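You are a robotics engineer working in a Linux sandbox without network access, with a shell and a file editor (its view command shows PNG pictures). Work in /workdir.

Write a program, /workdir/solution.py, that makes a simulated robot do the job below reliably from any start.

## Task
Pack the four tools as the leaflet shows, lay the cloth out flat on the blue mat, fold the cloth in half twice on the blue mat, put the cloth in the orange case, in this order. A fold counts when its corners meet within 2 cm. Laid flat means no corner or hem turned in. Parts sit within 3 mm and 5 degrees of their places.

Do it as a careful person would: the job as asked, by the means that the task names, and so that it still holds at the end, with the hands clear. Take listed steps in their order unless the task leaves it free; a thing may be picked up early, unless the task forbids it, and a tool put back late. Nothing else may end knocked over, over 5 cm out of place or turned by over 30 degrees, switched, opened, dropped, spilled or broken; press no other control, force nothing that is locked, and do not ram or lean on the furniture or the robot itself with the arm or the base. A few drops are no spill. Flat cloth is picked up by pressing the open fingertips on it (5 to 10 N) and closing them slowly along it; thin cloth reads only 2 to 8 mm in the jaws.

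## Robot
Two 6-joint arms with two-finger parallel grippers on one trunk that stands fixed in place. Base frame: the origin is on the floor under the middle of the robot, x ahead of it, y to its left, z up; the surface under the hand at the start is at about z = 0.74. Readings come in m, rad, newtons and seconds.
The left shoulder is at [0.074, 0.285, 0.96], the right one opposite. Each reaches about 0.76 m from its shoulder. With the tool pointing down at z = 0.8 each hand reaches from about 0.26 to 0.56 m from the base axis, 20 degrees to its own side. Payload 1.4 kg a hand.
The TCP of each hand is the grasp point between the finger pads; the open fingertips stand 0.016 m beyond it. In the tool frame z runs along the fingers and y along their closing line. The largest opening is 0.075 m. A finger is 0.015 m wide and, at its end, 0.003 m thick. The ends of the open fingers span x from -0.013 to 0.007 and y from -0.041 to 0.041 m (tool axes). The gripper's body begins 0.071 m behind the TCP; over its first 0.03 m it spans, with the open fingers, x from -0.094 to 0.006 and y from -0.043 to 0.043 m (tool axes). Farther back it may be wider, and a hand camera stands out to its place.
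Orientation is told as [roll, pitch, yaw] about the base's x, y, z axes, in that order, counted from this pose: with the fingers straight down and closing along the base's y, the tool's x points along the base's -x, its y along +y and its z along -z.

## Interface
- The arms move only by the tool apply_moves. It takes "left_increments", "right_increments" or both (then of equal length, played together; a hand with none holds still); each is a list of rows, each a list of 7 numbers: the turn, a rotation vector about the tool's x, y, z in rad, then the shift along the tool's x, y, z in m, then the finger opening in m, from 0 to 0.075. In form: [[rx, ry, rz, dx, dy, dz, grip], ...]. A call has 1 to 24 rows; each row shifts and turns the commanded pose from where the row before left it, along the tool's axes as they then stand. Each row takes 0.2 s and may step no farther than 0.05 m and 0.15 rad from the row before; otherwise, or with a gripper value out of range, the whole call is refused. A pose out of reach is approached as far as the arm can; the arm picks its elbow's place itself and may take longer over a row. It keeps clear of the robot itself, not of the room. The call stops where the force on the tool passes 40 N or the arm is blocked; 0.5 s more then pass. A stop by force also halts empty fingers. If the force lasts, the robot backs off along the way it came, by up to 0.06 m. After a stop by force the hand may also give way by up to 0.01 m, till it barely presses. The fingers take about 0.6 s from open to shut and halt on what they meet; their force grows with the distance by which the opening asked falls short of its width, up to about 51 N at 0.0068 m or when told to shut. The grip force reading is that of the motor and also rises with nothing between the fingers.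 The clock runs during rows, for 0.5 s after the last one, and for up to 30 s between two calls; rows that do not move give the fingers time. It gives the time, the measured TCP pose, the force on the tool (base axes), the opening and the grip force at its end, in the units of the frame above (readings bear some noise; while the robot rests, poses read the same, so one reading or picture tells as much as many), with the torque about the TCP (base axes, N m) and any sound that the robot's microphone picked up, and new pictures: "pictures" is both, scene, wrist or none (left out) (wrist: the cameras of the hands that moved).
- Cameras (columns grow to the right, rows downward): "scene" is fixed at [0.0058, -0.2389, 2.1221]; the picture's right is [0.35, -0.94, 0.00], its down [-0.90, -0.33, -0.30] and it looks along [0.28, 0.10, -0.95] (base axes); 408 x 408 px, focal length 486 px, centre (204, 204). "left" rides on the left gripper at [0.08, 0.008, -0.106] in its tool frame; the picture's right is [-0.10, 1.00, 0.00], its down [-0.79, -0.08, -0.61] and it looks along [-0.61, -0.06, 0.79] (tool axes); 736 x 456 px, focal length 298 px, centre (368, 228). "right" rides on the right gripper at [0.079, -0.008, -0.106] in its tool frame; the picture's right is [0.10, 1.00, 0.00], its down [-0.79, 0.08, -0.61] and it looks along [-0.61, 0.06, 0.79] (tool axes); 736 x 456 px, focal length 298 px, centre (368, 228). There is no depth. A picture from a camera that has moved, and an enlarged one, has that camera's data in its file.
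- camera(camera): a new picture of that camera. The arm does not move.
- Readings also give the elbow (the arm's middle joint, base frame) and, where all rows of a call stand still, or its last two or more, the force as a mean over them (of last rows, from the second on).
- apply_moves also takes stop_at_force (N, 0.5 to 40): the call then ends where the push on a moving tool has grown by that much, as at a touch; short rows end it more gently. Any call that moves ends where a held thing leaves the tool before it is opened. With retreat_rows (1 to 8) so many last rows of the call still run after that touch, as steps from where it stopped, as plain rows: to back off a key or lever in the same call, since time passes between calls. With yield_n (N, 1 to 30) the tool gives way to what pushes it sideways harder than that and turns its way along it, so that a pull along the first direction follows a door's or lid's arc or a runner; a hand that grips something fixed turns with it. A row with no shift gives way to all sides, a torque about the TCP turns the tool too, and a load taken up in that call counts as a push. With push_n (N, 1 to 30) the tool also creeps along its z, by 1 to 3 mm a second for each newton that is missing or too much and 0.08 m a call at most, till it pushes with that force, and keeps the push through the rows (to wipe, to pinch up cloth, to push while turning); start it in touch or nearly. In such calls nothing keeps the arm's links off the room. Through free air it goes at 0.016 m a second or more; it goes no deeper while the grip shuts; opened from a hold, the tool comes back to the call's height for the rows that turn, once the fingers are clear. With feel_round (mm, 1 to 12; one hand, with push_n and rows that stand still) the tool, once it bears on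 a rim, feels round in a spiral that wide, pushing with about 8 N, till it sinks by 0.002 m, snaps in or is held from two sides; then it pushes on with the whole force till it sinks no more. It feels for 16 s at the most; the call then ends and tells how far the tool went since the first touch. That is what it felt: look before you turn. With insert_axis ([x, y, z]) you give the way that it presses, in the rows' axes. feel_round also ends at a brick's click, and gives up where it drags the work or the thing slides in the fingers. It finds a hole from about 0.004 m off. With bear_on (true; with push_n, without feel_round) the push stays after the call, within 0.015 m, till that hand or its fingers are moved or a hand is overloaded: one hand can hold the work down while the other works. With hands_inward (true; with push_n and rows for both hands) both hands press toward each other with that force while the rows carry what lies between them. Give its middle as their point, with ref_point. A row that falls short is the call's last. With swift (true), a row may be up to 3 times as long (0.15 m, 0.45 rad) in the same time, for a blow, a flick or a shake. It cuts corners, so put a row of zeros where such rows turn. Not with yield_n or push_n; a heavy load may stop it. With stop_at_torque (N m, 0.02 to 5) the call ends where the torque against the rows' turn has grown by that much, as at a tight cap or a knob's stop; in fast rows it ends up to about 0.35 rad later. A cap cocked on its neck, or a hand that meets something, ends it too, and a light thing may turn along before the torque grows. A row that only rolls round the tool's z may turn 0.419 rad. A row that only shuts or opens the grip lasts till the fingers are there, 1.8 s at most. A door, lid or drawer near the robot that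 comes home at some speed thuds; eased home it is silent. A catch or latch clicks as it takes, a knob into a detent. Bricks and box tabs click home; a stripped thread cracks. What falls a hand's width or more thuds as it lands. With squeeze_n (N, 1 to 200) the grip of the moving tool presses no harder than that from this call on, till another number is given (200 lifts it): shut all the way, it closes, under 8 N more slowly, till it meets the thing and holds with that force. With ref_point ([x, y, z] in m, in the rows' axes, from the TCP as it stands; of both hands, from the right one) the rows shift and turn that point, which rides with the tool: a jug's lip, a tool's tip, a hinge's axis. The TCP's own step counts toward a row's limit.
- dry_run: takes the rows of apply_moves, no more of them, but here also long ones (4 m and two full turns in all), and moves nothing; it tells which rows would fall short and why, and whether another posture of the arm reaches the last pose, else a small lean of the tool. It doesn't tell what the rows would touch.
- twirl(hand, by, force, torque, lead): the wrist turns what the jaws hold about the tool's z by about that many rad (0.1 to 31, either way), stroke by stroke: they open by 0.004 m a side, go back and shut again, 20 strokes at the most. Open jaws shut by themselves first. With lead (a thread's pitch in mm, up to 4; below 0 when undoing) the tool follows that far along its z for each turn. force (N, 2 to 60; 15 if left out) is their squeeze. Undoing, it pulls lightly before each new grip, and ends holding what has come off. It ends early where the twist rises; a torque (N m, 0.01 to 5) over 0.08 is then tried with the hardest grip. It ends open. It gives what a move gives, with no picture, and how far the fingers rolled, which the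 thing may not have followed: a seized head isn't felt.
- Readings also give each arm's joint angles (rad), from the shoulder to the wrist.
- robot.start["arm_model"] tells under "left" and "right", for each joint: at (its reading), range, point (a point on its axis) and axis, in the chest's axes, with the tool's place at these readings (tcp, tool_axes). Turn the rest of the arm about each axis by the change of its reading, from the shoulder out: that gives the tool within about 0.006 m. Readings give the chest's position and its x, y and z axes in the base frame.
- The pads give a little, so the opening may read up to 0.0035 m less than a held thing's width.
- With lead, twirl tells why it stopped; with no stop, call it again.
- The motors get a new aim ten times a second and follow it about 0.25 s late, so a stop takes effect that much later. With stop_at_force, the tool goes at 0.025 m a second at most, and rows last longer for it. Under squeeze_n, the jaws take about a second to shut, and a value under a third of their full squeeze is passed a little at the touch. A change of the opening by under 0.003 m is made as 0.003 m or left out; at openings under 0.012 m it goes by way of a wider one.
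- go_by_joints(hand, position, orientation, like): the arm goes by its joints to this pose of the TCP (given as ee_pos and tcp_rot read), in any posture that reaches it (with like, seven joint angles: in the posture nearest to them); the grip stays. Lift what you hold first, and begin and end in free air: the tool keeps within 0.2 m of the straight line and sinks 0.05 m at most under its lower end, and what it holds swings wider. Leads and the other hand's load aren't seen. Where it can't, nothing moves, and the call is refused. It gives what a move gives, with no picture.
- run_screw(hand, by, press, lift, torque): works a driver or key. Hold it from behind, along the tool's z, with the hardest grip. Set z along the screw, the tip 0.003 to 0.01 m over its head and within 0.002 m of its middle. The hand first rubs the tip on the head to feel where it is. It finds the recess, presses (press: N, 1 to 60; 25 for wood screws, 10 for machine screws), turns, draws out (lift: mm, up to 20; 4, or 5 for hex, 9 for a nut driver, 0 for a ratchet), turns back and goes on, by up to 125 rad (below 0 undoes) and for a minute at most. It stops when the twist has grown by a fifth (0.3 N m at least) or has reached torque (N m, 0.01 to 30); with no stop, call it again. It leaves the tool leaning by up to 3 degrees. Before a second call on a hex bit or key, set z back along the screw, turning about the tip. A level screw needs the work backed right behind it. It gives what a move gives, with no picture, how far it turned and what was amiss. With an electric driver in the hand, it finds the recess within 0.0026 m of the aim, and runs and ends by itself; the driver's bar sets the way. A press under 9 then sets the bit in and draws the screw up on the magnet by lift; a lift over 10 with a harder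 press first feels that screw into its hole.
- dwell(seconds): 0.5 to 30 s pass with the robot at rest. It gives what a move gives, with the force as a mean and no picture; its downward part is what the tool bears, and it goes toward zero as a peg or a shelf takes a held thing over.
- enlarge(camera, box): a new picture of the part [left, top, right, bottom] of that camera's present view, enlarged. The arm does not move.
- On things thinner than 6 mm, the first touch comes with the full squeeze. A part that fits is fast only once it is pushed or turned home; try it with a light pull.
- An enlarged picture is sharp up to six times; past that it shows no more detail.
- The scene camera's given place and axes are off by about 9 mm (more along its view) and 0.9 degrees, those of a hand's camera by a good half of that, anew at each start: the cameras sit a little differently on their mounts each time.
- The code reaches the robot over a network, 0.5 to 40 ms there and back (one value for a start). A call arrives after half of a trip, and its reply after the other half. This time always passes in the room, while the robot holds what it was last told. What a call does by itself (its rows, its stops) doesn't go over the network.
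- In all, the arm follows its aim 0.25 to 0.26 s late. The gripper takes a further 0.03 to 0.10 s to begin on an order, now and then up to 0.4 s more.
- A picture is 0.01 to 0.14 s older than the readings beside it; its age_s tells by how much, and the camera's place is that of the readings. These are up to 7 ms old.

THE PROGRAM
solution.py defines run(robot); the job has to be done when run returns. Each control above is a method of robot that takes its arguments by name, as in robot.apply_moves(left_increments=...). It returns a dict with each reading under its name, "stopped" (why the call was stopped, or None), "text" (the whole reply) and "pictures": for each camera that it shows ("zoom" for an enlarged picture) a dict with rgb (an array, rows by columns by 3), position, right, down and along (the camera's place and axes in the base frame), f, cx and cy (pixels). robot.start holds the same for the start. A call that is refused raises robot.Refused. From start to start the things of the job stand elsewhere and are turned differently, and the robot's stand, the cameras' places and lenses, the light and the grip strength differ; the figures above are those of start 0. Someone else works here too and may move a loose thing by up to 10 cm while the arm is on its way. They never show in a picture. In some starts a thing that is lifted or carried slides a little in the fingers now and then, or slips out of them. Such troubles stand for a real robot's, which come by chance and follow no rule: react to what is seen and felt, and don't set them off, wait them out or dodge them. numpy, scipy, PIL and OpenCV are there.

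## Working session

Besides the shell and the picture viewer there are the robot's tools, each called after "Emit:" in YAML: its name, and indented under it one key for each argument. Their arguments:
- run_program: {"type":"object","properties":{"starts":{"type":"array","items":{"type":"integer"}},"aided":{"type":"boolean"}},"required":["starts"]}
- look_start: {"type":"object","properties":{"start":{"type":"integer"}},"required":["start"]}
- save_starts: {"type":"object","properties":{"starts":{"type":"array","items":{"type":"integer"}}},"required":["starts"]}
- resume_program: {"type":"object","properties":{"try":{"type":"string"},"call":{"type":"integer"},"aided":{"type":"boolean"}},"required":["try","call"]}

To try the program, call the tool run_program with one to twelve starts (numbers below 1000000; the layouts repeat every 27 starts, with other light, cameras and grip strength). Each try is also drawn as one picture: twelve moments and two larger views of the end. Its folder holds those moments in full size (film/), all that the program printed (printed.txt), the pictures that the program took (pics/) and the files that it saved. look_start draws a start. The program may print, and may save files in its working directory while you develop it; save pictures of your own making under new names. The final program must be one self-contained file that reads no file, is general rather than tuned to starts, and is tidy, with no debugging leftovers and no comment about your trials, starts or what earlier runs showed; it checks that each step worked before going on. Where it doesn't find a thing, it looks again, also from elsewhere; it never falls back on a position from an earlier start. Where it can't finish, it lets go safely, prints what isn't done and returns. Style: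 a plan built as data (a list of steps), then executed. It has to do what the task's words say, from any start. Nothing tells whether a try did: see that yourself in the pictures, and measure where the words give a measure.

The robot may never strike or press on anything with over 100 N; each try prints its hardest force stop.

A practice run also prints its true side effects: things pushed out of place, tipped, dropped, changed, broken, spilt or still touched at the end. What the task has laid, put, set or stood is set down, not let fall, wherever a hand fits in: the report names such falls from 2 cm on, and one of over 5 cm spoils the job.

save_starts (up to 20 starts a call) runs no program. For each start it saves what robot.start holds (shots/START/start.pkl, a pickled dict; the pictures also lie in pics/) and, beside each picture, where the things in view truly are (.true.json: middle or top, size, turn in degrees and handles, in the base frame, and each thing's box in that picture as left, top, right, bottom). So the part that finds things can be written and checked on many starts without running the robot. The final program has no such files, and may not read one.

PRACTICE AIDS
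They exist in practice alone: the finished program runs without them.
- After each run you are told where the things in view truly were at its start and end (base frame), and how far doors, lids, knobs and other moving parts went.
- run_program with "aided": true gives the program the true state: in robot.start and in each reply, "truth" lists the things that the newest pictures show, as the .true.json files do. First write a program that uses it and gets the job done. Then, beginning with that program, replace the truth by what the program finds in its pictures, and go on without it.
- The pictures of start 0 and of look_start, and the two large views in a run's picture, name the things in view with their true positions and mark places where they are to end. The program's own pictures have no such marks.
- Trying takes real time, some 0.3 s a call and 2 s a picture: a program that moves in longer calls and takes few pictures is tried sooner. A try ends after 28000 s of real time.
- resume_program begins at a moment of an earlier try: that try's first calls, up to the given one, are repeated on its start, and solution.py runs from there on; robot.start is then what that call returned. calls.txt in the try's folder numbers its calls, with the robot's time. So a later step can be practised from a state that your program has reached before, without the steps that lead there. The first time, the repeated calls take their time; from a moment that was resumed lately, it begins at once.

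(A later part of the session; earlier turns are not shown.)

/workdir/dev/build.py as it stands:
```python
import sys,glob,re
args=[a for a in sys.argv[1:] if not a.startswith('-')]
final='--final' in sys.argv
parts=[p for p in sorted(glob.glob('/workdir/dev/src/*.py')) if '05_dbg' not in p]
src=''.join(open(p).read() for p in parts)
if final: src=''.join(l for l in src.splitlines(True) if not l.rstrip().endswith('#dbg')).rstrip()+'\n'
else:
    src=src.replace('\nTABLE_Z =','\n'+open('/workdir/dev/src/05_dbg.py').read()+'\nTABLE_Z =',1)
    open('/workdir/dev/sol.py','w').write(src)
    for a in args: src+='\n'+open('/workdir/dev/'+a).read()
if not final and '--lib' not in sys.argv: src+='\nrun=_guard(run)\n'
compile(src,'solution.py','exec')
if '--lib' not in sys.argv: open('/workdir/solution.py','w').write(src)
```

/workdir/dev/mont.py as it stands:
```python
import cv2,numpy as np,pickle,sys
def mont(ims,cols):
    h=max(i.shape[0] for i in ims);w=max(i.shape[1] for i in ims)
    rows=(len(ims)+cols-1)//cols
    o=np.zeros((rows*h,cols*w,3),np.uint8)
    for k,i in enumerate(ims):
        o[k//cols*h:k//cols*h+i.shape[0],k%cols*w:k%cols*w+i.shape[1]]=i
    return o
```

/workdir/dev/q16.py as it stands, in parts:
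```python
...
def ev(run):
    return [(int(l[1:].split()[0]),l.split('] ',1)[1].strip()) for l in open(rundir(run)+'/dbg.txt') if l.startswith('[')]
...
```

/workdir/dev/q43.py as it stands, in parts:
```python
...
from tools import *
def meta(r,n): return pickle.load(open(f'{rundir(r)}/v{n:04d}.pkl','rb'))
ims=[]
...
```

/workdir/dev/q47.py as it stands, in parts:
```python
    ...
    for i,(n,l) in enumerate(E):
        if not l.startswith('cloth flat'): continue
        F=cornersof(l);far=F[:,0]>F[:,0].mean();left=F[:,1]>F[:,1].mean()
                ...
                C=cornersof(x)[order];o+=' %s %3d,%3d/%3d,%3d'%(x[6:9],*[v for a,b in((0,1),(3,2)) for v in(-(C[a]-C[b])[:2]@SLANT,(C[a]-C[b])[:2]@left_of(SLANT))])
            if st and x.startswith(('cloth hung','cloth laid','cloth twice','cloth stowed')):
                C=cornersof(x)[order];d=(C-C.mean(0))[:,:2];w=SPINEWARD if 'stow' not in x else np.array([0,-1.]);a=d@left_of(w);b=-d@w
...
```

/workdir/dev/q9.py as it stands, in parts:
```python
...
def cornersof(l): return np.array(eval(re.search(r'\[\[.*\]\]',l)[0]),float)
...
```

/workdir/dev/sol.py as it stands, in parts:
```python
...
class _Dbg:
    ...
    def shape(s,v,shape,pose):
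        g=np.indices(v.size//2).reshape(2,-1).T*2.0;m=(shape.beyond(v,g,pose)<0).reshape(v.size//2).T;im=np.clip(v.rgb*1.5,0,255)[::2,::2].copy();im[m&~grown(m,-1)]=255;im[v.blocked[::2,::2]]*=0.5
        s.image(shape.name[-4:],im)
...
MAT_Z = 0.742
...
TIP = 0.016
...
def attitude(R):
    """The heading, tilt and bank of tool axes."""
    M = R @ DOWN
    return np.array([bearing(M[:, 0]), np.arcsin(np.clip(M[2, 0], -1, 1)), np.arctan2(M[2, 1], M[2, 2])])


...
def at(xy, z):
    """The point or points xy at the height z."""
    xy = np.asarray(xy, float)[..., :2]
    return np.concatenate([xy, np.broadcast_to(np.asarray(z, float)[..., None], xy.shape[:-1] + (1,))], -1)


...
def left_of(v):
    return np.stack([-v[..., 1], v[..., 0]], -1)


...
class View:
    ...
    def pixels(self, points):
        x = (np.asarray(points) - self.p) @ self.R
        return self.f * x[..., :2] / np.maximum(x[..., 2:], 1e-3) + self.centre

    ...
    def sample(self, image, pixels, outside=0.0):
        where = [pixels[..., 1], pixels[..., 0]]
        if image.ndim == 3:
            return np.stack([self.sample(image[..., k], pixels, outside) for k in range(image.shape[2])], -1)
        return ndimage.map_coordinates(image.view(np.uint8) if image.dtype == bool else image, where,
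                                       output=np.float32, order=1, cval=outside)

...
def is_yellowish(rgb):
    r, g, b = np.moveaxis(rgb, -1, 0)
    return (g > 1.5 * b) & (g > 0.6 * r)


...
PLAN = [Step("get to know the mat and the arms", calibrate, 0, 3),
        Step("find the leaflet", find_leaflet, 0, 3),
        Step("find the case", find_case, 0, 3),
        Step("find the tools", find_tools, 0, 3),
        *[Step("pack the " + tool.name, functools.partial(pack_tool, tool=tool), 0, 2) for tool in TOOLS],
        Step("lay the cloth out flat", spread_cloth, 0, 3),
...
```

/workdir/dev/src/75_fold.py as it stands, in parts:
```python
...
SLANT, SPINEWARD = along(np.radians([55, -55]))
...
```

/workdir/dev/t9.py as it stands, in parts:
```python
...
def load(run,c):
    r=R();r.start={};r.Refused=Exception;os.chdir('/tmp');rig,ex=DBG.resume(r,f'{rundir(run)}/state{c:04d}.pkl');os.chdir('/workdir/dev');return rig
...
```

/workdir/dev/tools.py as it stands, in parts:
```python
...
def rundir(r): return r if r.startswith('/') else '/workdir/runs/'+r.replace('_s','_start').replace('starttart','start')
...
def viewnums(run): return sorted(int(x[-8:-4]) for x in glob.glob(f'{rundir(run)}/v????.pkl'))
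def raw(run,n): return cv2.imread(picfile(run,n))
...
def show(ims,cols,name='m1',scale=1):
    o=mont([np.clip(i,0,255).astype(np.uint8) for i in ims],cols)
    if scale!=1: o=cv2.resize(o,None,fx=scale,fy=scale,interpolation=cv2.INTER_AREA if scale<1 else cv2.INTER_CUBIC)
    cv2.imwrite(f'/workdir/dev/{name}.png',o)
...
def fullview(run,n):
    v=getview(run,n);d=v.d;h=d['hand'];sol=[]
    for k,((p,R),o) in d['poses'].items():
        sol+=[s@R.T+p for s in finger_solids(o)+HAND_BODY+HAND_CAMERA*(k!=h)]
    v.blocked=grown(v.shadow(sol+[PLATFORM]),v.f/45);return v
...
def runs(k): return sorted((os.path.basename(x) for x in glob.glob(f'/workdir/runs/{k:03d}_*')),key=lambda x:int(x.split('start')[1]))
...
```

```bash
cd /workdir/dev; cat > q48.py <<'E'
from q16 import *
from tools import *
def meta(r,n): return pickle.load(open(f'{rundir(r)}/v{n:04d}.pkl','rb'))
ims=[]
for k in sys.argv[1:]:
  for r in runs(int(k)):
    E=ev(r);ns=viewnums(r)
    tw=[(n,l) for n,l in E if l.startswith('cloth twice')];pin=[n for n,l in E if l.startswith('beneath')]
    if not tw or not pin: continue
    pin=max(n for n in pin if n<tw[0][0])
    F=[l for n,l in E if l.startswith('cloth flat ') and n<pin]
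    if F:
        F=cornersof(F[-1]);far=F[:,0]>F[:,0].mean();left=F[:,1]>F[:,1].mean();order=[int(np.flatnonzero((far==f)&(left==s))[0]) for f,s in((1,0),(0,0),(0,1),(1,1))]
    else: order=pickle.load(open('e43.pkl','rb'))['order']
    d=cornersof(tw[0][1])[order][:,:2];a=d@left_of(SPINEWARD);b=-d@SPINEWARD;S=(a[2]+a[3]-a[0]-a[1])/2;L=(b[2]+b[3]-b[0]-b[1])/2
    n=[n for n in ns if pin<=n<=pin+1 and meta(r,n)['hand']=='left']
    if not n: continue
    v=fullview(r,n[0]);p,R=v.d['pose'];tip=(p+TIP*R[:,2])[:2]
    U,W=np.meshgrid(np.arange(-0.17,0.17,0.001),np.arange(0.03,-0.13,-0.001));P=at(tip+U[...,None]*-left_of(SLANT)+W[...,None]*SLANT,MAT_Z+0.003)
    px=v.pixels(P);im=v.sample(v.rgb,px)[...,::-1].copy()*1.4;y=v.sample(is_yellowish(v.rgb),px)>0.5
    rows=y[45:75];lo=np.median(rows.argmax(1));hi=np.median(rows[:,::-1].argmax(1))
    im=np.ascontiguousarray(np.clip(im,0,255).astype(np.uint8));cv2.line(im,(170,0),(170,160),(0,0,255),1)
    cv2.putText(im,f'{r[:3]} {r[-3:]} S{S:+.0f} L{L:+.0f} asym{lo-hi:+.0f}',(2,154),0,0.45,(255,255,255),1);ims.append(im);print(r,f'S{S:+.0f} L{L:+.0f} top half {170-hi:.0f} bottom half {170-lo:.0f} asym {lo-hi:+.0f}  L-S {L-S:+.0f}')
show(ims,4)
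E
python q48.py 58 59 60 61 62 63 64 65 66 67 68 69 70 71
```

```text
058_start110 S-23 L+7 top half 128 bottom half 140 asym -12  L-S +30
058_start111 S+1 L+5 top half 143 bottom half 133 asym +10  L-S +4
058_start114 S-2 L+0 top half 142 bottom half 132 asym +10  L-S +3
058_start117 S+7 L+4 top half 141 bottom half 132 asym +9  L-S -3
058_start120 S-22 L+6 top half 131 bottom half 135 asym -4  L-S +28
058_start125 S+10 L+10 top half 152 bottom half 148 asym +4  L-S -0
058_start129 S+2 L+4 top half 143 bottom half 137 asym +6  L-S +2
058_start130 S+2 L+11 top half 146 bottom half 133 asym +13  L-S +9
061_start110 S+14 L+4 top half 139 bottom half 137 asym +2  L-S -11
062_start110 S-1 L-1 top half 134 bottom half 133 asym +1  L-S -0
065_start110 S+13 L+3 top half 130 bottom half 123 asym +7  L-S -10
066_start110 S-23 L+4 top half 130 bottom half 136 asym -6  L-S +27
067_start110 S-21 L+7 top half 130 bottom half 136 asym -6  L-S +28
068_start110 S+2 L+3 top half 131 bottom half 130 asym +1  L-S +0
069_start110 S+4 L+2 top half 131 bottom half 131 asym +0  L-S -2
070_start110 S+9 L+3 top half 136 bottom half 124 asym +12  L-S -6
071_start110 S-17 L+10 top half 150 bottom half 122 asym +28  L-S +27
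071_start111 S+14 L+7 top half 129 bottom half 116 asym +12  L-S -6
071_start121 S-28 L+21 top half 127 bottom half 129 asym -2  L-S +48
071_start123 S-26 L+14 top half 138 bottom half 126 asym +12  L-S +40
071_start125 S+14 L+9 top half 147 bottom half 120 asym +27  L-S -5
071_start129 S+8 L+7 top half 134 bottom half 116 asym +18  L-S -1
071_start130 S-1 L+29 top half 112 bottom half 131 asym -20  L-S +29
```

View /workdir/dev/m1.png

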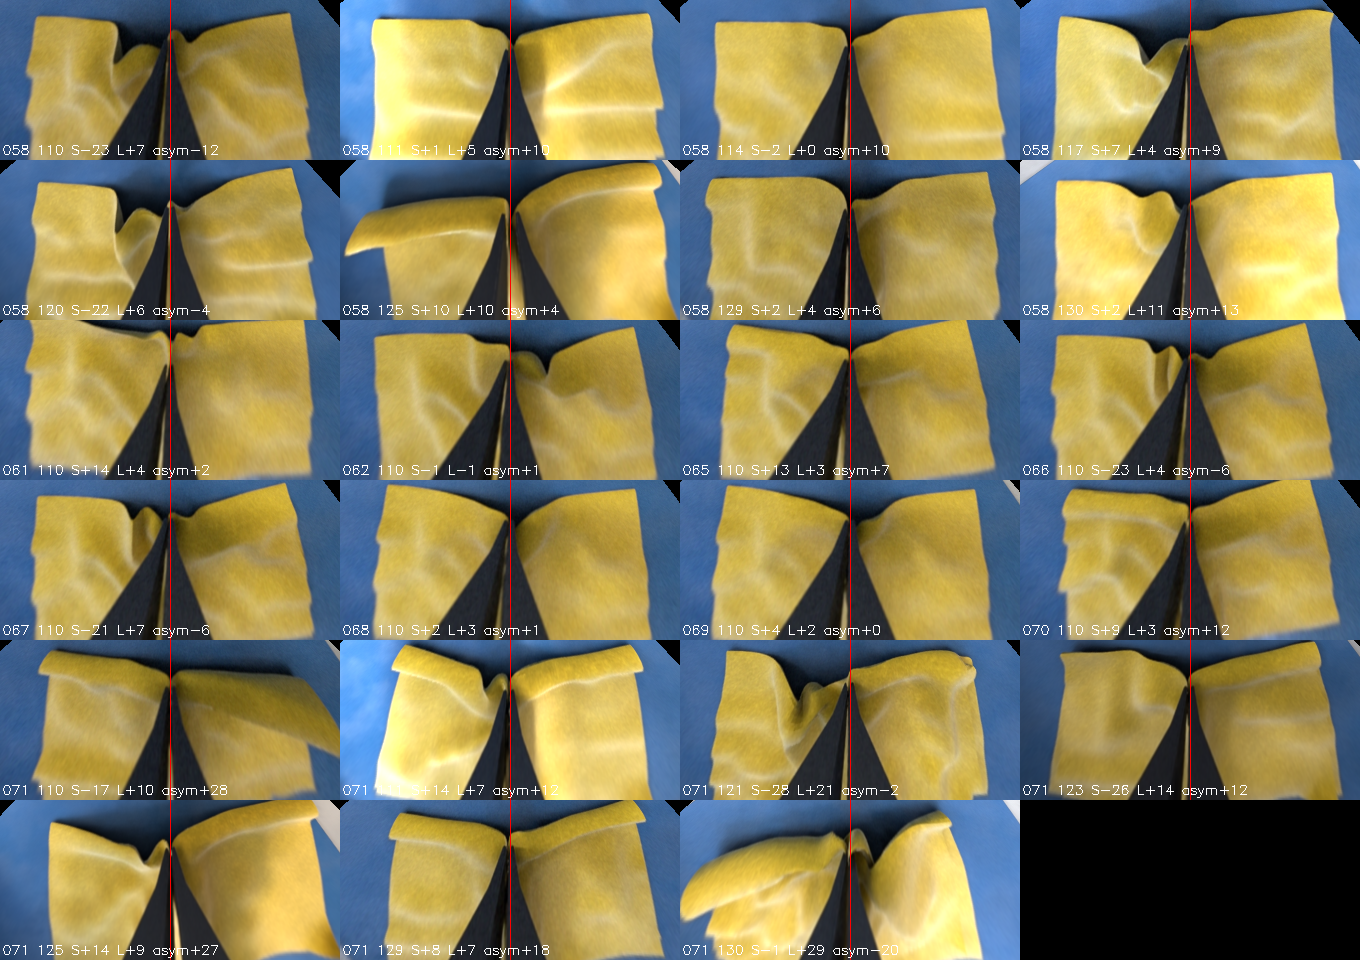

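```bash
cd /workdir/dev; cat > q49.py <<'E'
from q16 import *
from tools import *
def meta(r,n): return pickle.load(open(f'{rundir(r)}/v{n:04d}.pkl','rb'))
for k in sys.argv[1:]:
  for r in runs(int(k)):
    E=ev(r);ns=viewnums(r)
    tw=[(n,l) for n,l in E if l.startswith('cloth twice')];pin=[n for n,l in E if l.startswith('beneath')]
    if not tw or not pin: continue
    pin=max(n for n in pin if n<tw[0][0])
    F=[l for n,l in E if l.startswith('cloth flat ') and n<pin]
    if F:
        F=cornersof(F[-1]);far=F[:,0]>F[:,0].mean();left=F[:,1]>F[:,1].mean();order=[int(np.flatnonzero((far==f)&(left==s))[0]) for f,s in((1,0),(0,0),(0,1),(1,1))]
    else: order=pickle.load(open('e43.pkl','rb'))['order']
    d=cornersof(tw[0][1])[order][:,:2];a=d@left_of(SPINEWARD);b=-d@SPINEWARD;S=(a[2]+a[3]-a[0]-a[1])/2;L=(b[2]+b[3]-b[0]-b[1])/2
    sh=eval([l for n,l in E if l.startswith('shut') and n<=pin][-1][5:]);t=[(n,l) for n,l in E if l.startswith('toe left') and n<=pin][-1]
    v=[l for n,l in E if l.startswith('variant w') or l.startswith('variant d') or l.startswith('variant p')]
    print(r[:3],r[-3:],f'S{S:+3.0f} L{L:+3.0f}',{h:(x[0],int(np.array(x[1][:2])@left_of(SLANT)),int(np.array(x[1][:2])@SLANT)) for h,x in sh.items()},t[1][9:],np.round(np.degrees(attitude(meta(r,t[0])['pose'][1])),1)[2],v)
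E
python q49.py 58 59 60 61 62 63 64 65 66 67 68 69 70 71 | tr -d "'"; cat src/30_arm.py
```

```text
058 110 S-23 L +7 {right: (0.0027, 0, 0), left: (0.0055, 3, 1)} [ 3.   0.8 -6.9  3.6 -2.2] [-125.   18.   -1.] -0.7 []
058 111 S +1 L +5 {right: (0.0088, 0, 0), left: (0.0017, 3, 0)} [ 2.2  0.8  0.9  0.  -1. ] [-124.   21.   -1.] -0.5 []
058 114 S -2 L +0 {right: (0.0041, 0, 0), left: (0.0072, 3, 0)} [ 1.4 -0.8 -5.1  0.   0.1] [-123.   18.   -0.] -0.5 []
058 117 S +7 L +4 {right: (0.0075, 0, 0), left: (0.0071, -5, 1)} [ 3.4 -1.7 -3.5  0.  -1.4] [-126.   19.   -1.] -0.6 []
058 120 S-22 L +6 {right: (0.0048, 0, 0), left: (0.0078, 2, 0)} [ 3.   0.6 -3.8  0.  -1.4] [-124.   20.   -0.] -0.4 []
058 125 S+10 L+10 {right: (0.0035, 0, 2), left: (0.0084, 3, 0)} [ 3.4 -0.1 -4.3  0.   0.6] [-118.   17.   -0.] -0.3 []
058 129 S +2 L +4 {right: (0.003, 0, 0), left: (0.0032, 2, -1)} [ 3.4  0.8 -8.1  3.2 -0.6] [-123.   21.   -0.] -0.1 []
058 130 S +2 L+11 {right: (0.0024, 0, 0), left: (0.0018, 4, 0)} [ 1.8  1.1 -1.4  0.  -1.4] [-124.   19.   -1.] -0.8 []
061 110 S+14 L +4 {right: (0.0063, 1, 1), left: (0.0065, 2, 0)} [23.4 -2.5 -3.7  0.  -2.3] [-125.   18.   -1.] -0.7 [variant d=25,e=2.5]
062 110 S -1 L -1 {right: (0.0038, 1, 1), left: (0.0084, 5, 0)} [ 7.  -1.6 -6.6  0.  -2.2] [-126.   10.   -1.] -0.5 [variant d=6,e=2.5,tilt=.18,relax=2]
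065 110 S+13 L +3 {right: (0.0036, 0, 0), left: (0.0103, 3, 0)} [ 3.8 -3.  -7.2  0.  -2.2] [-126.   13.   -1.] -0.7 [variant d=3,e=2.5,tilt=.22,w=.072,top=1]
066 110 S-23 L +4 {right: (0.0034, 0, 0), left: (0.0021, 3, 1)} [ 3.8 -2.9 -6.5  0.  -2.3] [-126.   13.   -1.] -0.7 [variant d=3,e=2.5,tilt=.22,w=.058,top=1]
067 110 S-21 L +7 {right: (0.0034, 0, 0), left: (0.005, 4, 0)} [ 4.2 -2.1 -6.8  0.  -2.2] [-125.   13.   -1.] -0.6 [variant d=3,e=2.5,tilt=.22,w=.058,top=1,relax=2]
068 110 S +2 L +3 {right: (0.0038, 0, 1), left: (0.0078, 3, 0)} [ 1.4  1.  -6.1  4.4 -2.3] [-126.   13.   -1.] -0.6 [variant d=3,e=2.5,tilt=.22,w=.072,top=1,relax=2]
069 110 S +4 L +2 {right: (0.0036, 0, 1), left: (0.0021, 3, 1)} [ 1.8  0.1 -6.7  4.4 -2.8] [-126.   13.   -1.] -0.8 [variant d=3,e=1,tilt=.22,w=.072,top=1]
070 110 S +9 L +3 {right: (0.0025, 0, 2), left: (0.0122, 9, 0)} [ 5.8 -2.1 -6.6  0.  -2.2] [-126.   12.   -1.] -0.6 [variant d=5,e=4,tilt=.22,w=.075,top=1]
071 110 S-17 L+10 {right: (0.0053, 1, 0), left: (0.0023, 0, 0)} [ 3.4  1.5 -6.9  0.  -1.3] [-121.   20.   -1.] -0.7 []
071 111 S+14 L +7 {right: (0.0072, 1, 0), left: (0.0285, 0, 0)} [ 3.8 -1.1 -1.7  0.  -0.9] [-125.   22.   -1.] -0.6 []
071 121 S-28 L+21 {right: (0.0022, 1, -1), left: (0.0056, -3, 0)} [  3.   -0.9 -13.3   0.   -0.5] [-125.   16.   -1.] -0.6 []
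071 123 S-26 L+14 {right: (0.0017, 0, 0), left: (0.0033, 2, 0)} [ 4.6 -1.1 -2.   0.  -0.8] [-124.   20.   -1.] -0.9 []
071 125 S+14 L +9 {right: (0.0065, 1, 1), left: (0.0019, 0, 0)} [ 4.2 -2.5 -3.7  0.   0.7] [-118.   14.   -1.] -1.0 []
071 129 S +8 L +7 {right: (0.0083, 0, 0), left: (0.009, 2, 0)} [ 2.2 -2.4 -3.6  0.  -0.6] [-123.   17.   -0.] -0.2 []
071 130 S -1 L+29 {right: (0.0075, 0, -1), left: (0.0168, 1, -1)} [ 1.8  0.9 -9.4 19.2 -0.9] [-121.   26.   -1.] -0.6 []
# ------------------------------------------------------------- calibration

OFFSET, SAG, BASE_SHIFT, BASE_TURN, MOUNT_SHIFT, MOUNT_TURN = (
    slice(0, 6), slice(6, 12), slice(12, 15), slice(15, 18), slice(18, 21), slice(21, 24))
MODEL_MEAN = np.r_[np.zeros(6), np.radians([0, 0.05, 0.1, 0.22, 0.3, 0]), 0, 0, 0, 0, -0.017, 0, np.zeros(6)]
MODEL_SPREAD = np.r_[np.radians([1, 1, 1, 2.5, 2.5, 3]), np.radians([0.01, 0.05, 0.15, 0.2, 0.4, 0.05]),
                     0.025, 0.025, 0.008, 0.006, 0.006, 0.04, [0.006] * 3, [0.008] * 3]
VIEW_SPREAD = np.diag(np.r_[[0.0006] * 3, [0.002] * 3] ** 2)
STIFFNESS = np.array([80, 80, 80, 12, 12, 12.0])
PLAY_BY_TRAVEL = np.radians([-0.12, 0, 0, 0, -0.04, -0.05])
PLAY_BY_WEIGHT = np.radians([0, 0, 0, 0.12, 0.09, 0.1])


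class Arm:
    """One arm: its readings, its command, and a model of where its hand and camera truly are."""

    def __init__(self, hand, start):
        self.hand = hand
        self.model = MODEL_MEAN.copy()
        self.spread = np.diag(MODEL_SPREAD ** 2)
        self.sightings = []
        self.load = None
        self.travel = np.zeros(6)
        self.q = None
        self.read(start)
        self.command, self.adrift = self.reading, False
        self.grip = min(self.opening, OPEN)
        camera = View(start["pictures"][hand])
        self.gain = camera.gain
        p, R = self.reading
        self.mount = R.T @ (camera.p - p), R.T @ camera.R

    def read(self, reply):
        hand = self.hand
        self.reading = (np.array(reply[hand + "_ee_pos"], float),
                        Rotation.from_euler("xyz", reply[hand + "_tcp_rot"]).as_matrix() @ DOWN)
        self.angles = [float(angle) for angle in reply[hand + "_joint angles"]]
        q = inverse(hand, *self.reading)
        if joint_room(q) < -0.05:
            q = np.delete(self.angles, 2)
        if self.q is not None:
            self.travel = np.clip(self.travel + (q - self.q) / 0.003, -1, 1)
        self.q = q
        self.opening = reply[hand + "_opening"]
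        self.force = np.array(reply.get(hand + "_mean force", reply[hand + "_contact_force"]), float)

    def slack(self, q, travel):
        torque = gravity_torque(self.hand, q)
        return (self.model[OFFSET] + self.model[SAG] * torque + PLAY_BY_TRAVEL * travel
                + PLAY_BY_WEIGHT * np.tanh(torque / 0.05))

    def true_pose(self, q, travel=0):
        p, R, points, axes = forward(self.hand, q + self.slack(q, travel))
        turn, base = exp_rot(self.model[BASE_TURN]), shoulder(self.hand)
        shift = base + self.model[BASE_SHIFT] - turn @ base
        return p @ turn.T + shift, turn @ R, points @ turn.T + shift, axes @ turn.T

    @property
    def pose(self):
        return self.true_pose(self.q, self.travel)[:2]

    def joints_for(self, p, R):
        """The joint readings at which the hand truly has a pose."""
        turn, base = exp_rot(self.model[BASE_TURN]), shoulder(self.hand)
        q = inverse(self.hand, base + (p - base - self.model[BASE_SHIFT]) @ turn, turn.T @ R)
        return q - self.slack(q - self.model[OFFSET], 0)

    def strained(self, q, force):
        """The posture to command so that the soft arm, held up in the posture q, pushes with its fingertips."""
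        p, R, points, axes = forward(self.hand, q)
        return q + np.cross(axes, (p + TIP * R[..., 2])[..., None, :] - points) @ force / STIFFNESS

    def pressing(self, p, R, newtons, sideways=(0.0, 0.0)):
        """The pose to command for a push; the robot takes a command too far beyond the hand for a blocked arm."""
        q = self.joints_for(p, R)
        strain = self.strained(q, at(sideways, -newtons)) - q
        give = norm(self.true_pose(q + strain)[0] - p)
        return self.true_pose(q + strain * 0.1 / max(give, 0.1))[:2]

    @property
    def holding(self):
        return self.grip == 0 and self.opening > 0.0006

    @property
    def tip(self):
        p, R = self.pose
        return p + TIP * R[:, 2]

    @property
    def balls(self):
        return link_balls(*self.true_pose(self.q))

    def solids(self, with_camera):
        p, R = self.pose
        return [s @ R.T + p for s in finger_solids(self.opening) + HAND_BODY + HAND_CAMERA * with_camera]

    def lens(self):
        """The camera's place and axes in the tool frame."""
        return self.mount[0] + self.model[MOUNT_SHIFT], exp_rot(self.model[MOUNT_TURN]) @ self.mount[1]

    def camera(self, q, travel):
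        """The camera's true pose and the slopes of that pose by the model's values."""
        p, R, points, axes = self.true_pose(q, travel)
        lens_p, lens_R = self.lens()
        eye = p + R @ lens_p
        slopes = np.zeros((6, len(self.model)))
        slopes[:, OFFSET] = np.hstack([np.cross(axes, eye - points), axes]).T
        slopes[:, SAG] = slopes[:, OFFSET] * gravity_torque(self.hand, q)
        slopes[:3, BASE_SHIFT] = np.eye(3)
        slopes[:, BASE_TURN] = np.hstack([np.cross(np.eye(3), eye - points[0]), np.eye(3)]).T
        slopes[:3, MOUNT_SHIFT] = slopes[3:, MOUNT_TURN] = R
        return eye, R @ lens_R, slopes

    def learn(self, view, evidence):
        """Take in a view that was registered on the mat."""
        information, gradient = evidence
        soften = np.linalg.inv(np.eye(6) + information @ VIEW_SPREAD)
        self.sightings.append((self.q, self.travel, view.p, view.R, soften @ information, soften @ gradient))
        self.refit()

    def refit(self):
        for _ in range(3):
            normal = np.diag(MODEL_SPREAD ** -2.0)
            pull = normal @ (self.model - MODEL_MEAN)
            for q, travel, seen_p, seen_R, information, gradient in self.sightings:
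                p, R, slopes = self.camera(q, travel)
                gap = np.r_[p - seen_p, log_rot(R @ seen_R.T)]
                normal += slopes.T @ information @ slopes
                pull += slopes.T @ (information @ gap + gradient)
            self.spread = np.linalg.inv(normal)
            self.model = self.model - self.spread @ pull
```

```bash
cd /workdir/dev; cat > q50.py <<'E'
from q16 import *
from tools import *
ims=[]
for k in sys.argv[1:]:
  for r in runs(int(k)):
    E=ev(r);ns=viewnums(r);t=[n for n,l in E if l.startswith('toe left')][-1];i=ns.index(t)
    for n in ns[i:i+2]:
        im=raw(r,n);im=cv2.resize(im,(440,int(440*im.shape[0]/im.shape[1])),interpolation=cv2.INTER_AREA)[:280];cv2.putText(im,f'{r[:3]} {n}',(2,14),0,0.5,(255,255,255),1);ims.append(im)
show(ims[0::2]+ims[1::2],3)
E
python q50.py 66 67 69
```

```text
(no output)
```

View /workdir/dev/m1.png

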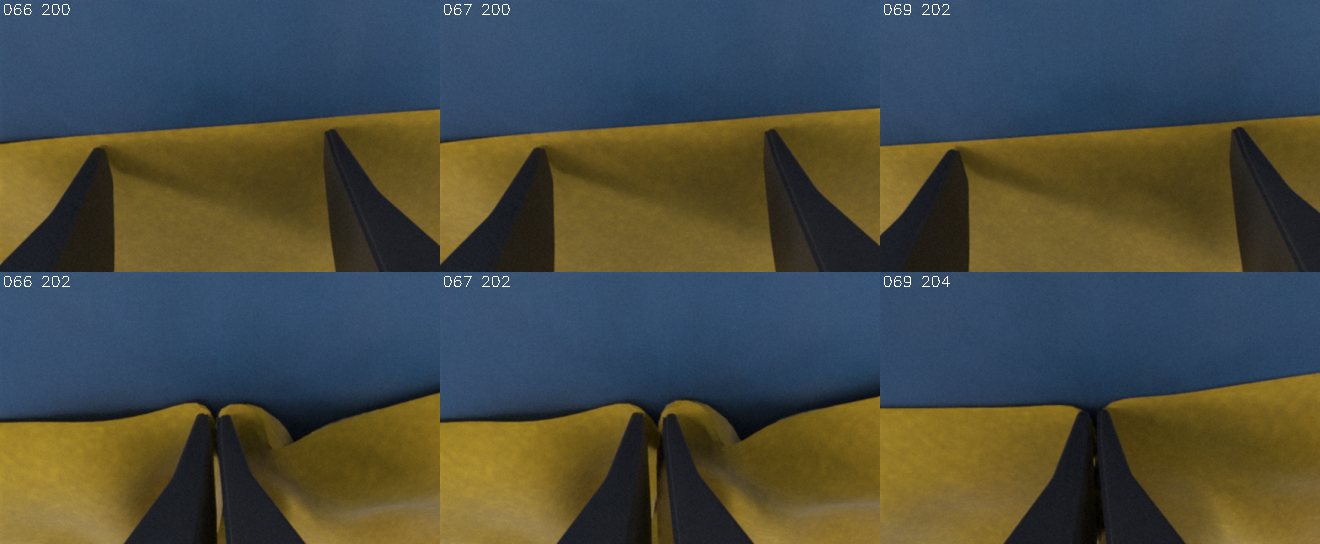

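```bash
cd /workdir/dev; cat lim.py e24.py; grep -l "PLAN" e*.py | tr '\n' ' '; cat src/55_packing.py
```

```text
import sys as _sys
class _Time(BaseException): pass
_w0=watch_mat
def watch_mat(rig):
    if DBG.t>LIMIT and _sys._getframe(1).f_code.co_name=='spread_cloth': raise _Time('time')
    return _w0(rig)
LIMIT=470
def truth_things(rig):
    T=DBG.truth;fence(rig);rig.blocks.pop('unseen');d=rig.mat[:2]-T['blue mat']['top'][:2]
    if 'case leaflet' in T:
        l=T['case leaflet'];rig.blocks[LEAFLET.name]=[Block((*(l['centre'][:2]+d),np.radians(l['yaw']+90)),LEAFLET_HALF,LEAFLET_TOP,radius=0.006,lean=LEAFLET_LEAN)]
    rig.packed={t.name for t in TOOLS};note_case(rig,standing(rig.mat[:2]+[-0.072,-0.335],0))
    for t in TOOLS:
        if t.name in T: rig.blocks['loose '+t.name]=t.blocks(standing(T[t.name]['centre'][:2]+d,np.radians(T[t.name]['yaw']+90*(t.name!='dusting brush'))))
def _begin(rig,robot):
    if type(robot).__name__!='Mock' and cached(rig,robot): fence(rig);rig.park('left')
    else: calibrate(rig);DBG.dump('calib',dict(arms={h:vars(a) for h,a in rig.arms.items()},rig=dict(mat=rig.mat),truth=DBG.truth,scene=dict(position=DBG.scene['position'])))
    truth_things(rig)
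    return rig,8
DBG.begin=_begin
PLAN.pop()
e24.py # --------------------------------------------------------- packing the tools

APPROACH, CLEARANCE = 0.075, 0.009
CLOSE_UP = np.diag([0.006, 0.006, 0.002, 0.006, 0.006, 0.1])
# Ways to grip a tool: the fingers' tilt from its axis, and how far short of it the TCP stays.
TILTS, SHORTS = box(np.radians(np.arange(-60, 71, 5)), (0.0, 0.007, 0.013), (0,)).T[:2]
# At this tilt the camera of the approaching hand sees only a tool's top.
OVERHEAD = -0.44


def crampedness(rig, tool, hand_poses, opening, rises):
    """How much the right hand lacks room at each of many poses, on the way there and at some rises above them."""
    arm, (p, R) = rig.arms["right"], hand_poses
    steps = np.array([p - back * R[..., 2] for back in (APPROACH, APPROACH / 2)] + [p + rise * UP for rise in rises])
    postures = arm.joints_for(steps, R)
    tips = box((-0.007, 0.007), (-opening / 2, opening / 2), (TIP,))
    low = np.minimum(carried(HAND_CORNERS, p, R)[..., 2].min(-1) - 0.008, carried(tips, p, R)[..., 2].min(-1))
    lack, possible = np.full(p.shape[:-1], 9.0), (joint_room(postures).min(0) > 0) & (low > TABLE_Z)
    if possible.any():
        lack[possible] = rig.lack({"right": postures[:, possible]}, opening, [tool.name], 0.018, 0.15).max(0)
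    return 3 * lack ** 2 + 14 * lack ** 4 + 0.1 * wrap(bearing(-R[..., 0]) - bearing(p - shoulder("right"))) ** 2


def plan_seating(rig, tool, grips, seat, width):
    """For each grip, a pose of the hand in the tool's frame: the best axes for the tool at its seat, and their cost."""
    axes = seat[1] @ rot_z(np.arange(0, 2 * np.pi, np.pi / 12 if tool.round else np.pi))
    costs = crampedness(rig, tool, chained((seat[0], axes[:, None]), grips), width + 0.014, (0.0, 0.04))
    return axes[costs.argmin(0)], costs.min(0)


def plan_grip(rig, tool, pose, seat):
    """A grip that has room both at a pose of the tool and at a seat: its cost, the grip, and the width held."""
    choices, sight = [], 0.0 if tool.layers[-1][0] else 3 * np.exp(-((TILTS - OVERHEAD) / 0.16) ** 2)
    for heading in np.arange(0, 2 * np.pi, np.pi / 12 if tool.round else np.pi / 2):
        width, axes = tool.widths[int(abs(np.cos(heading)) > 0.5)], aim(heading, TILTS)
        grips = tool.height * UP - SHORTS[:, None] * axes[..., 2], axes
        if not (tool.round and choices):
            seating = plan_seating(rig, tool, grips, seat, width)[1]
        costs = (crampedness(rig, tool, chained(pose, grips), min(width + 2 * CLEARANCE, OPEN), (0.0, 0.045))
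                 + seating + sight + 0.5 * TILTS ** 2 + 120 * SHORTS + 10 * width + 20 * abs(pose[1][2] @ axes[0, :, 1]))
        choices.append((costs.min(), tuple(part[costs.argmin()] for part in grips), width))
    return min(choices, key=lambda choice: choice[0])


def stands_on_mat(rig, tool):
    """Poses on the mat at which a tool can be set down for a while."""
    return [standing(rig.mat[:2] + spot, yaw, MAT_Z) for spot in ((0.0, -0.09), (0.1, -0.09), (0.06, 0.03)) for yaw in tool.yaws]


def plan_move(rig, tool, aside=False):
    """The cost of moving a tool, a grip, its width, and a stand on the mat unless it goes straight into its pocket."""
    pose, pocket = rig.poses[tool.name], chained(rig.poses[CASE.name], tool.pocket)
    plans = [(*plan_grip(rig, tool, pose, pocket), None)] if is_upright(pose) and not aside else []
    for stand in stands_on_mat(rig, tool) if not plans or plans[0][0] > 2.2 else ():
        cost, grip, width = plan_grip(rig, tool, pose, stand)
        if cost < min([plan[0] for plan in plans], default=np.inf):
            plans.append((cost + 0.5 * plan_grip(rig, tool, stand, pocket)[0] + 0.2, grip, width, stand))
    return min(plans, key=lambda plan: plan[0])


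def next_move(rig, tool):
    """The tool to move, which may be one that stands in the wanted one's way, with its grip, width and stand."""
    cost, *plan = plan_move(rig, tool)
    move = tool, *plan
    for other in TOOLS[TOOLS.index(tool) + 1:]:
        if cost > 3.0 and norm(rig.poses[other.name][0] - rig.poses[tool.name][0]) < 0.22:
            cleared = copy.copy(rig)
            cleared.blocks = {name: blocks for name, blocks in rig.blocks.items() if name != other.name}
            eased = plan_move(cleared, tool)[0]
            if eased < cost - 0.8:
                effort, *plan = plan_move(rig, other, aside=True)
                if effort < cost - 0.8:
                    cost, move = max(eased, effort), (other, *plan)
    DBG.log("grip", move[0].name, round(cost, 2), np.round(np.degrees(attitude(rig.poses[move[0].name][1] @ move[1][1])[:2])), move[2], move[3] is not None, round(norm(move[1][0] - move[0].height * UP), 3))  #dbg
    if cost > 24:
        raise Trouble("there is no room to grip the %s" % tool.name)
    return move


class Hold:
    """The right hand's hold on a tool: the width held, and the tool's pose in the hand's frame."""

    def __init__(self, rig, tool, width, pose):
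        self.rig, self.arm, self.tool, self.width = rig, rig.arms["right"], tool, width
        self.note(pose)

    def note(self, pose):
        self.rig.poses[self.tool.name], self.inside = pose, chained(inverted(self.arm.pose), pose)
        self.arm.load = carried(self.tool.points, *self.inside)

    @property
    def pose(self):
        return chained(self.arm.pose, self.inside)

    def feel(self):
        self.note(self.pose)
        if not self.arm.holding:
            raise Trouble("the %s slipped out of the fingers" % self.tool.name)

    def check(self):
        """Make sure that the tool is still held, and see whether it has slid down between the fingers."""
        self.feel()
        views, (p, R) = [view_of(self.rig, self.rig.look("right", learn=False), self.tool)], self.pose
        slides = np.arange(0, 0.04, 0.002)
        scores = [self.tool.match(views, (p - slide * UP, R))[0] for slide in slides]
        DBG.log("held", round(scores[0], 2), round(max(scores), 2), slides[np.argmax(scores)], self.arm.opening, DBG.off(self.tool.name, self.pose), DBG.rel(self.tool.name))  #dbg
        if max(scores) > scores[0] + 0.1:
            self.note((p - slides[np.argmax(scores)] * UP, R))
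        DBG.shape(views[0], self.tool, self.pose)  #dbg

    def hand_for(self, pose, height):
        """The hand's pose that has the tool at some height over a pose."""
        return chained((pose[0] + height * UP, pose[1]), inverted(self.inside))

    def bring(self, seats, height):
        """Carry the tool to some height over the one of some seats at which the hand has most room. Gives its pose there."""
        grip = [part[None] for part in inverted(self.inside)]
        plans = [(seat[0], *plan_seating(self.rig, self.tool, grip, seat, self.width)) for seat in seats]
        p, (R,), _ = min(plans, key=lambda plan: plan[2][0])
        self.rig.travel({"right": (*self.hand_for((p, R), height), None)}, rest=1)
        self.check()
        return p, R

    def lower(self, floor):
        """Lower the tool till it stands on something. Gives how far above a floor that is."""
        for count in range(3):
            height = self.pose[0][2] - floor
            self.rig.nudge("right", -(max(height, 0) + 0.004) * UP, rows=4 + int(abs(height) / 0.03))
            DBG.log("sunk", round(self.pose[0][2] - floor, 4), DBG.rel(self.tool.name))  #dbg
            left = self.pose[0][2] - floor
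            if left < 0.0025 or (left > height - 0.003 and (count or height > 0.012)):
                break
        return left

    def release(self):
        """Open the hand and draw it back along its fingers."""
        note_tool(self.rig, self.tool, standing(self.pose[0], bearing(self.pose[1][:, 0])))
        self.arm.load = None
        self.rig.set_grip("right", min(self.width + 0.014, OPEN), rest=1)
        self.rig.nudge("right", -APPROACH * self.arm.reading[1][:, 2], rows=5)


def close_in(rig, tool, grip, width):
    """Bring the open fingers around a tool by sight and shut them. Gives the pose at which the tool was seen."""
    arm = rig.arms["right"]
    for back in (APPROACH / 2, 0.0):
        views = [view_of(rig, rig.look("right", learn=False), tool)]
        pose = tool.fit(views, rig.poses[tool.name], CLOSE_UP)
        DBG.log("seen", np.round(tool.match(views, pose), 2), DBG.off(tool.name, pose))  #dbg
        DBG.shape(views[0], tool, pose)  #dbg
        if tool.match(views, pose)[0] < 0.5 or norm(pose[0] - rig.poses[tool.name][0]) > 0.015:
            raise Trouble("the %s has been moved" % tool.name)
        note_tool(rig, tool, pose)
        p, R = chained(pose, grip)
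        rig.nudge("right", p - back * R[:, 2] - arm.pose[0], rows=3)
        if norm(p - back * R[:, 2] - arm.pose[0]) > 0.016:
            raise Trouble("the hand is held up on its way to the %s" % tool.name)
        rig.settle({"right": (p - back * R[:, 2], R)}, 0.002, 3)
    rig.set_grip("right", 0.0, rest=1)
    DBG.log("gripped", arm.opening, np.round((arm.pose[0] - p) * 1000, 1))  #dbg
    if not -0.005 < arm.opening - width < 0.004:
        raise Trouble("the %s is not between the fingers" % tool.name)
    return pose


def take_tool(rig, tool, grip, width):
    """Grip a tool and lift it."""
    arm, opening = rig.arms["right"], min(width + 2 * CLEARANCE, OPEN)
    p, R = chained(rig.poses[tool.name], grip)
    start = p - APPROACH * R[:, 2]
    rig.travel({"right": (start, R, opening)}, rest=1)
    try:
        pose = close_in(rig, tool, grip, width)
    except Trouble:
        rig.set_grip("right", opening, rest=1)
        rig.go("right", start, R, step=0.02)
        raise
    R = pose[1] @ grip[1]
    middle, turn = pose[0] + tool.height * pose[1][:, 2], exp_rot(np.cross(R[:, 1], arm.pose[1][:, 1]))
    middle += R[:, 1] * ((arm.pose[0] - middle) @ R[:, 1])
    hold = Hold(rig, tool, width, (middle - tool.height * turn @ pose[1][:, 2], turn @ pose[1]))
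    del rig.blocks[tool.name]
    rig.nudge("right", 0.05 * UP, rows=3)
    return hold


def stand_tool(rig, hold, stands):
    """Set a held tool down on the mat."""
    stand = hold.bring(stands, 0.04)
    rig.go("right", *hold.hand_for(stand, 0.016), step=0.015)
    rig.settle({"right": hold.hand_for(stand, 0.008)}, 0.002, 3)
    hold.feel()
    hold.lower(MAT_Z)
    hold.release()


def set_aside(rig, hold):
    """After a mishap, stand a tool that is still held on the mat, or else right below the hand."""
    try:
        hold.feel()
        stand_tool(rig, hold, stands_on_mat(rig, hold.tool))
    except Trouble:
        hold.feel()
        hold.lower(MAT_Z)
        hold.release()


def seat_tool(rig, hold):
    """Bring a held tool over its pocket and lower it to the case's floor; if it lands on the foam, try beside that."""
    depth = FOAM_Z - FLOOR_Z
    seat = hold.bring([chained(rig.poses[CASE.name], hold.tool.pocket)], depth + 0.03)
    for miss in 0.0035 * np.array([[0, 0, 0], [-1, 0, 0], [1, 0, 0], [0, 1, 0], [0, -1, 0]]):
        p, R = hold.hand_for(seat, depth + 0.005)
        rig.settle({"right": (p + miss, R)}, 0.0007, 7)
        DBG.log("over", DBG.off(hold.tool.name, hold.pose), DBG.rel(hold.tool.name)); rig.look("right", learn=False)  #dbg
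        for push in (0.016, 0.008):
            hold.feel()
            rig.nudge("right", -push * UP, rows=4)
            DBG.log("dipped", round(hold.pose[0][2] - seat[0][2], 4), DBG.rel(hold.tool.name))  #dbg
            if hold.pose[0][2] - seat[0][2] < depth - 0.0055:
                if hold.lower(seat[0][2]) < depth / 2:
                    return hold.release()
                break
        rig.nudge("right", (hold.arm.reading[0] - hold.arm.command[0] + 0.022)[2] * UP, rows=3)
        hold.check()
    raise Trouble("the %s does not go into its pocket" % hold.tool.name)


def is_packed(rig, tool, views):
    """Whether some view shows a tool down in its pocket."""
    seat = chained(rig.poses[CASE.name], tool.pocket)
    for view in views:
        view = view_of(rig, view, tool, FOAM_Z, seat)
        p, R = pose = tool.fit([view], seat, np.diag([0.0015, 0.0015, 0.004, 0.02, 0.02, 0.02]))
        DBG.log("packed", np.round(tool.match([view], pose), 2), np.round((p - seat[0]) * 1000, 1), np.round(np.degrees(log_rot(R @ seat[1].T)), 1), DBG.rel(tool.name))  #dbg
        DBG.shape(view, tool, pose)  #dbg
        if tool.match([view], pose)[0] > 0.6 and norm(p - seat[0]) < 0.01 and norm(log_rot(R @ seat[1].T)) < 0.1:
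            rig.packed.add(tool.name)
            note_tool(rig, tool, seat)
            return True
    return False


def move_tool(rig, wanted):
    """Take a tool to its pocket, by way of the mat if it needs another grip. After a mishap, set it down there."""
    for _ in range(5):
        tool, grip, width, stand = next_move(rig, wanted)
        hold = take_tool(rig, tool, grip, width)
        try:
            hold.check()
            if stand is None:
                return seat_tool(rig, hold)
            stand_tool(rig, hold, [stand])
        except Trouble as trouble:
            DBG.log("TROUBLE", trouble, where(trouble)); print("T", trouble)  #dbg
            set_aside(rig, hold)
            raise


def pack_tool(rig, tool):
    """Set a tool into its pocket; whenever that fails, look afresh at the case and the tools."""
    for attempt in range(6):
        try:
            if attempt:
                if is_packed(rig, tool, find_case(rig)):
                    return
                find_tools(rig)
            move_tool(rig, tool)
            if is_packed(rig, tool, [rig.look("right", learn=False)]):
                return
        except Trouble as trouble:
            DBG.log("TROUBLE", trouble, where(trouble)); print("T", trouble)  #dbg
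            rig.arms["right"].load = None
    raise Trouble("the %s could not be packed" % tool.name)
```

```bash
cd /workdir/dev; cat > e50.py <<'E'
PLAN[8:]=PLAN[-1:]
E
python build.py e50.py && timeout 300 python mock.py 0 | tail -3
```

```text
T the module puller is not between the fingers
All done.
0 sim 160 cpu 42
```

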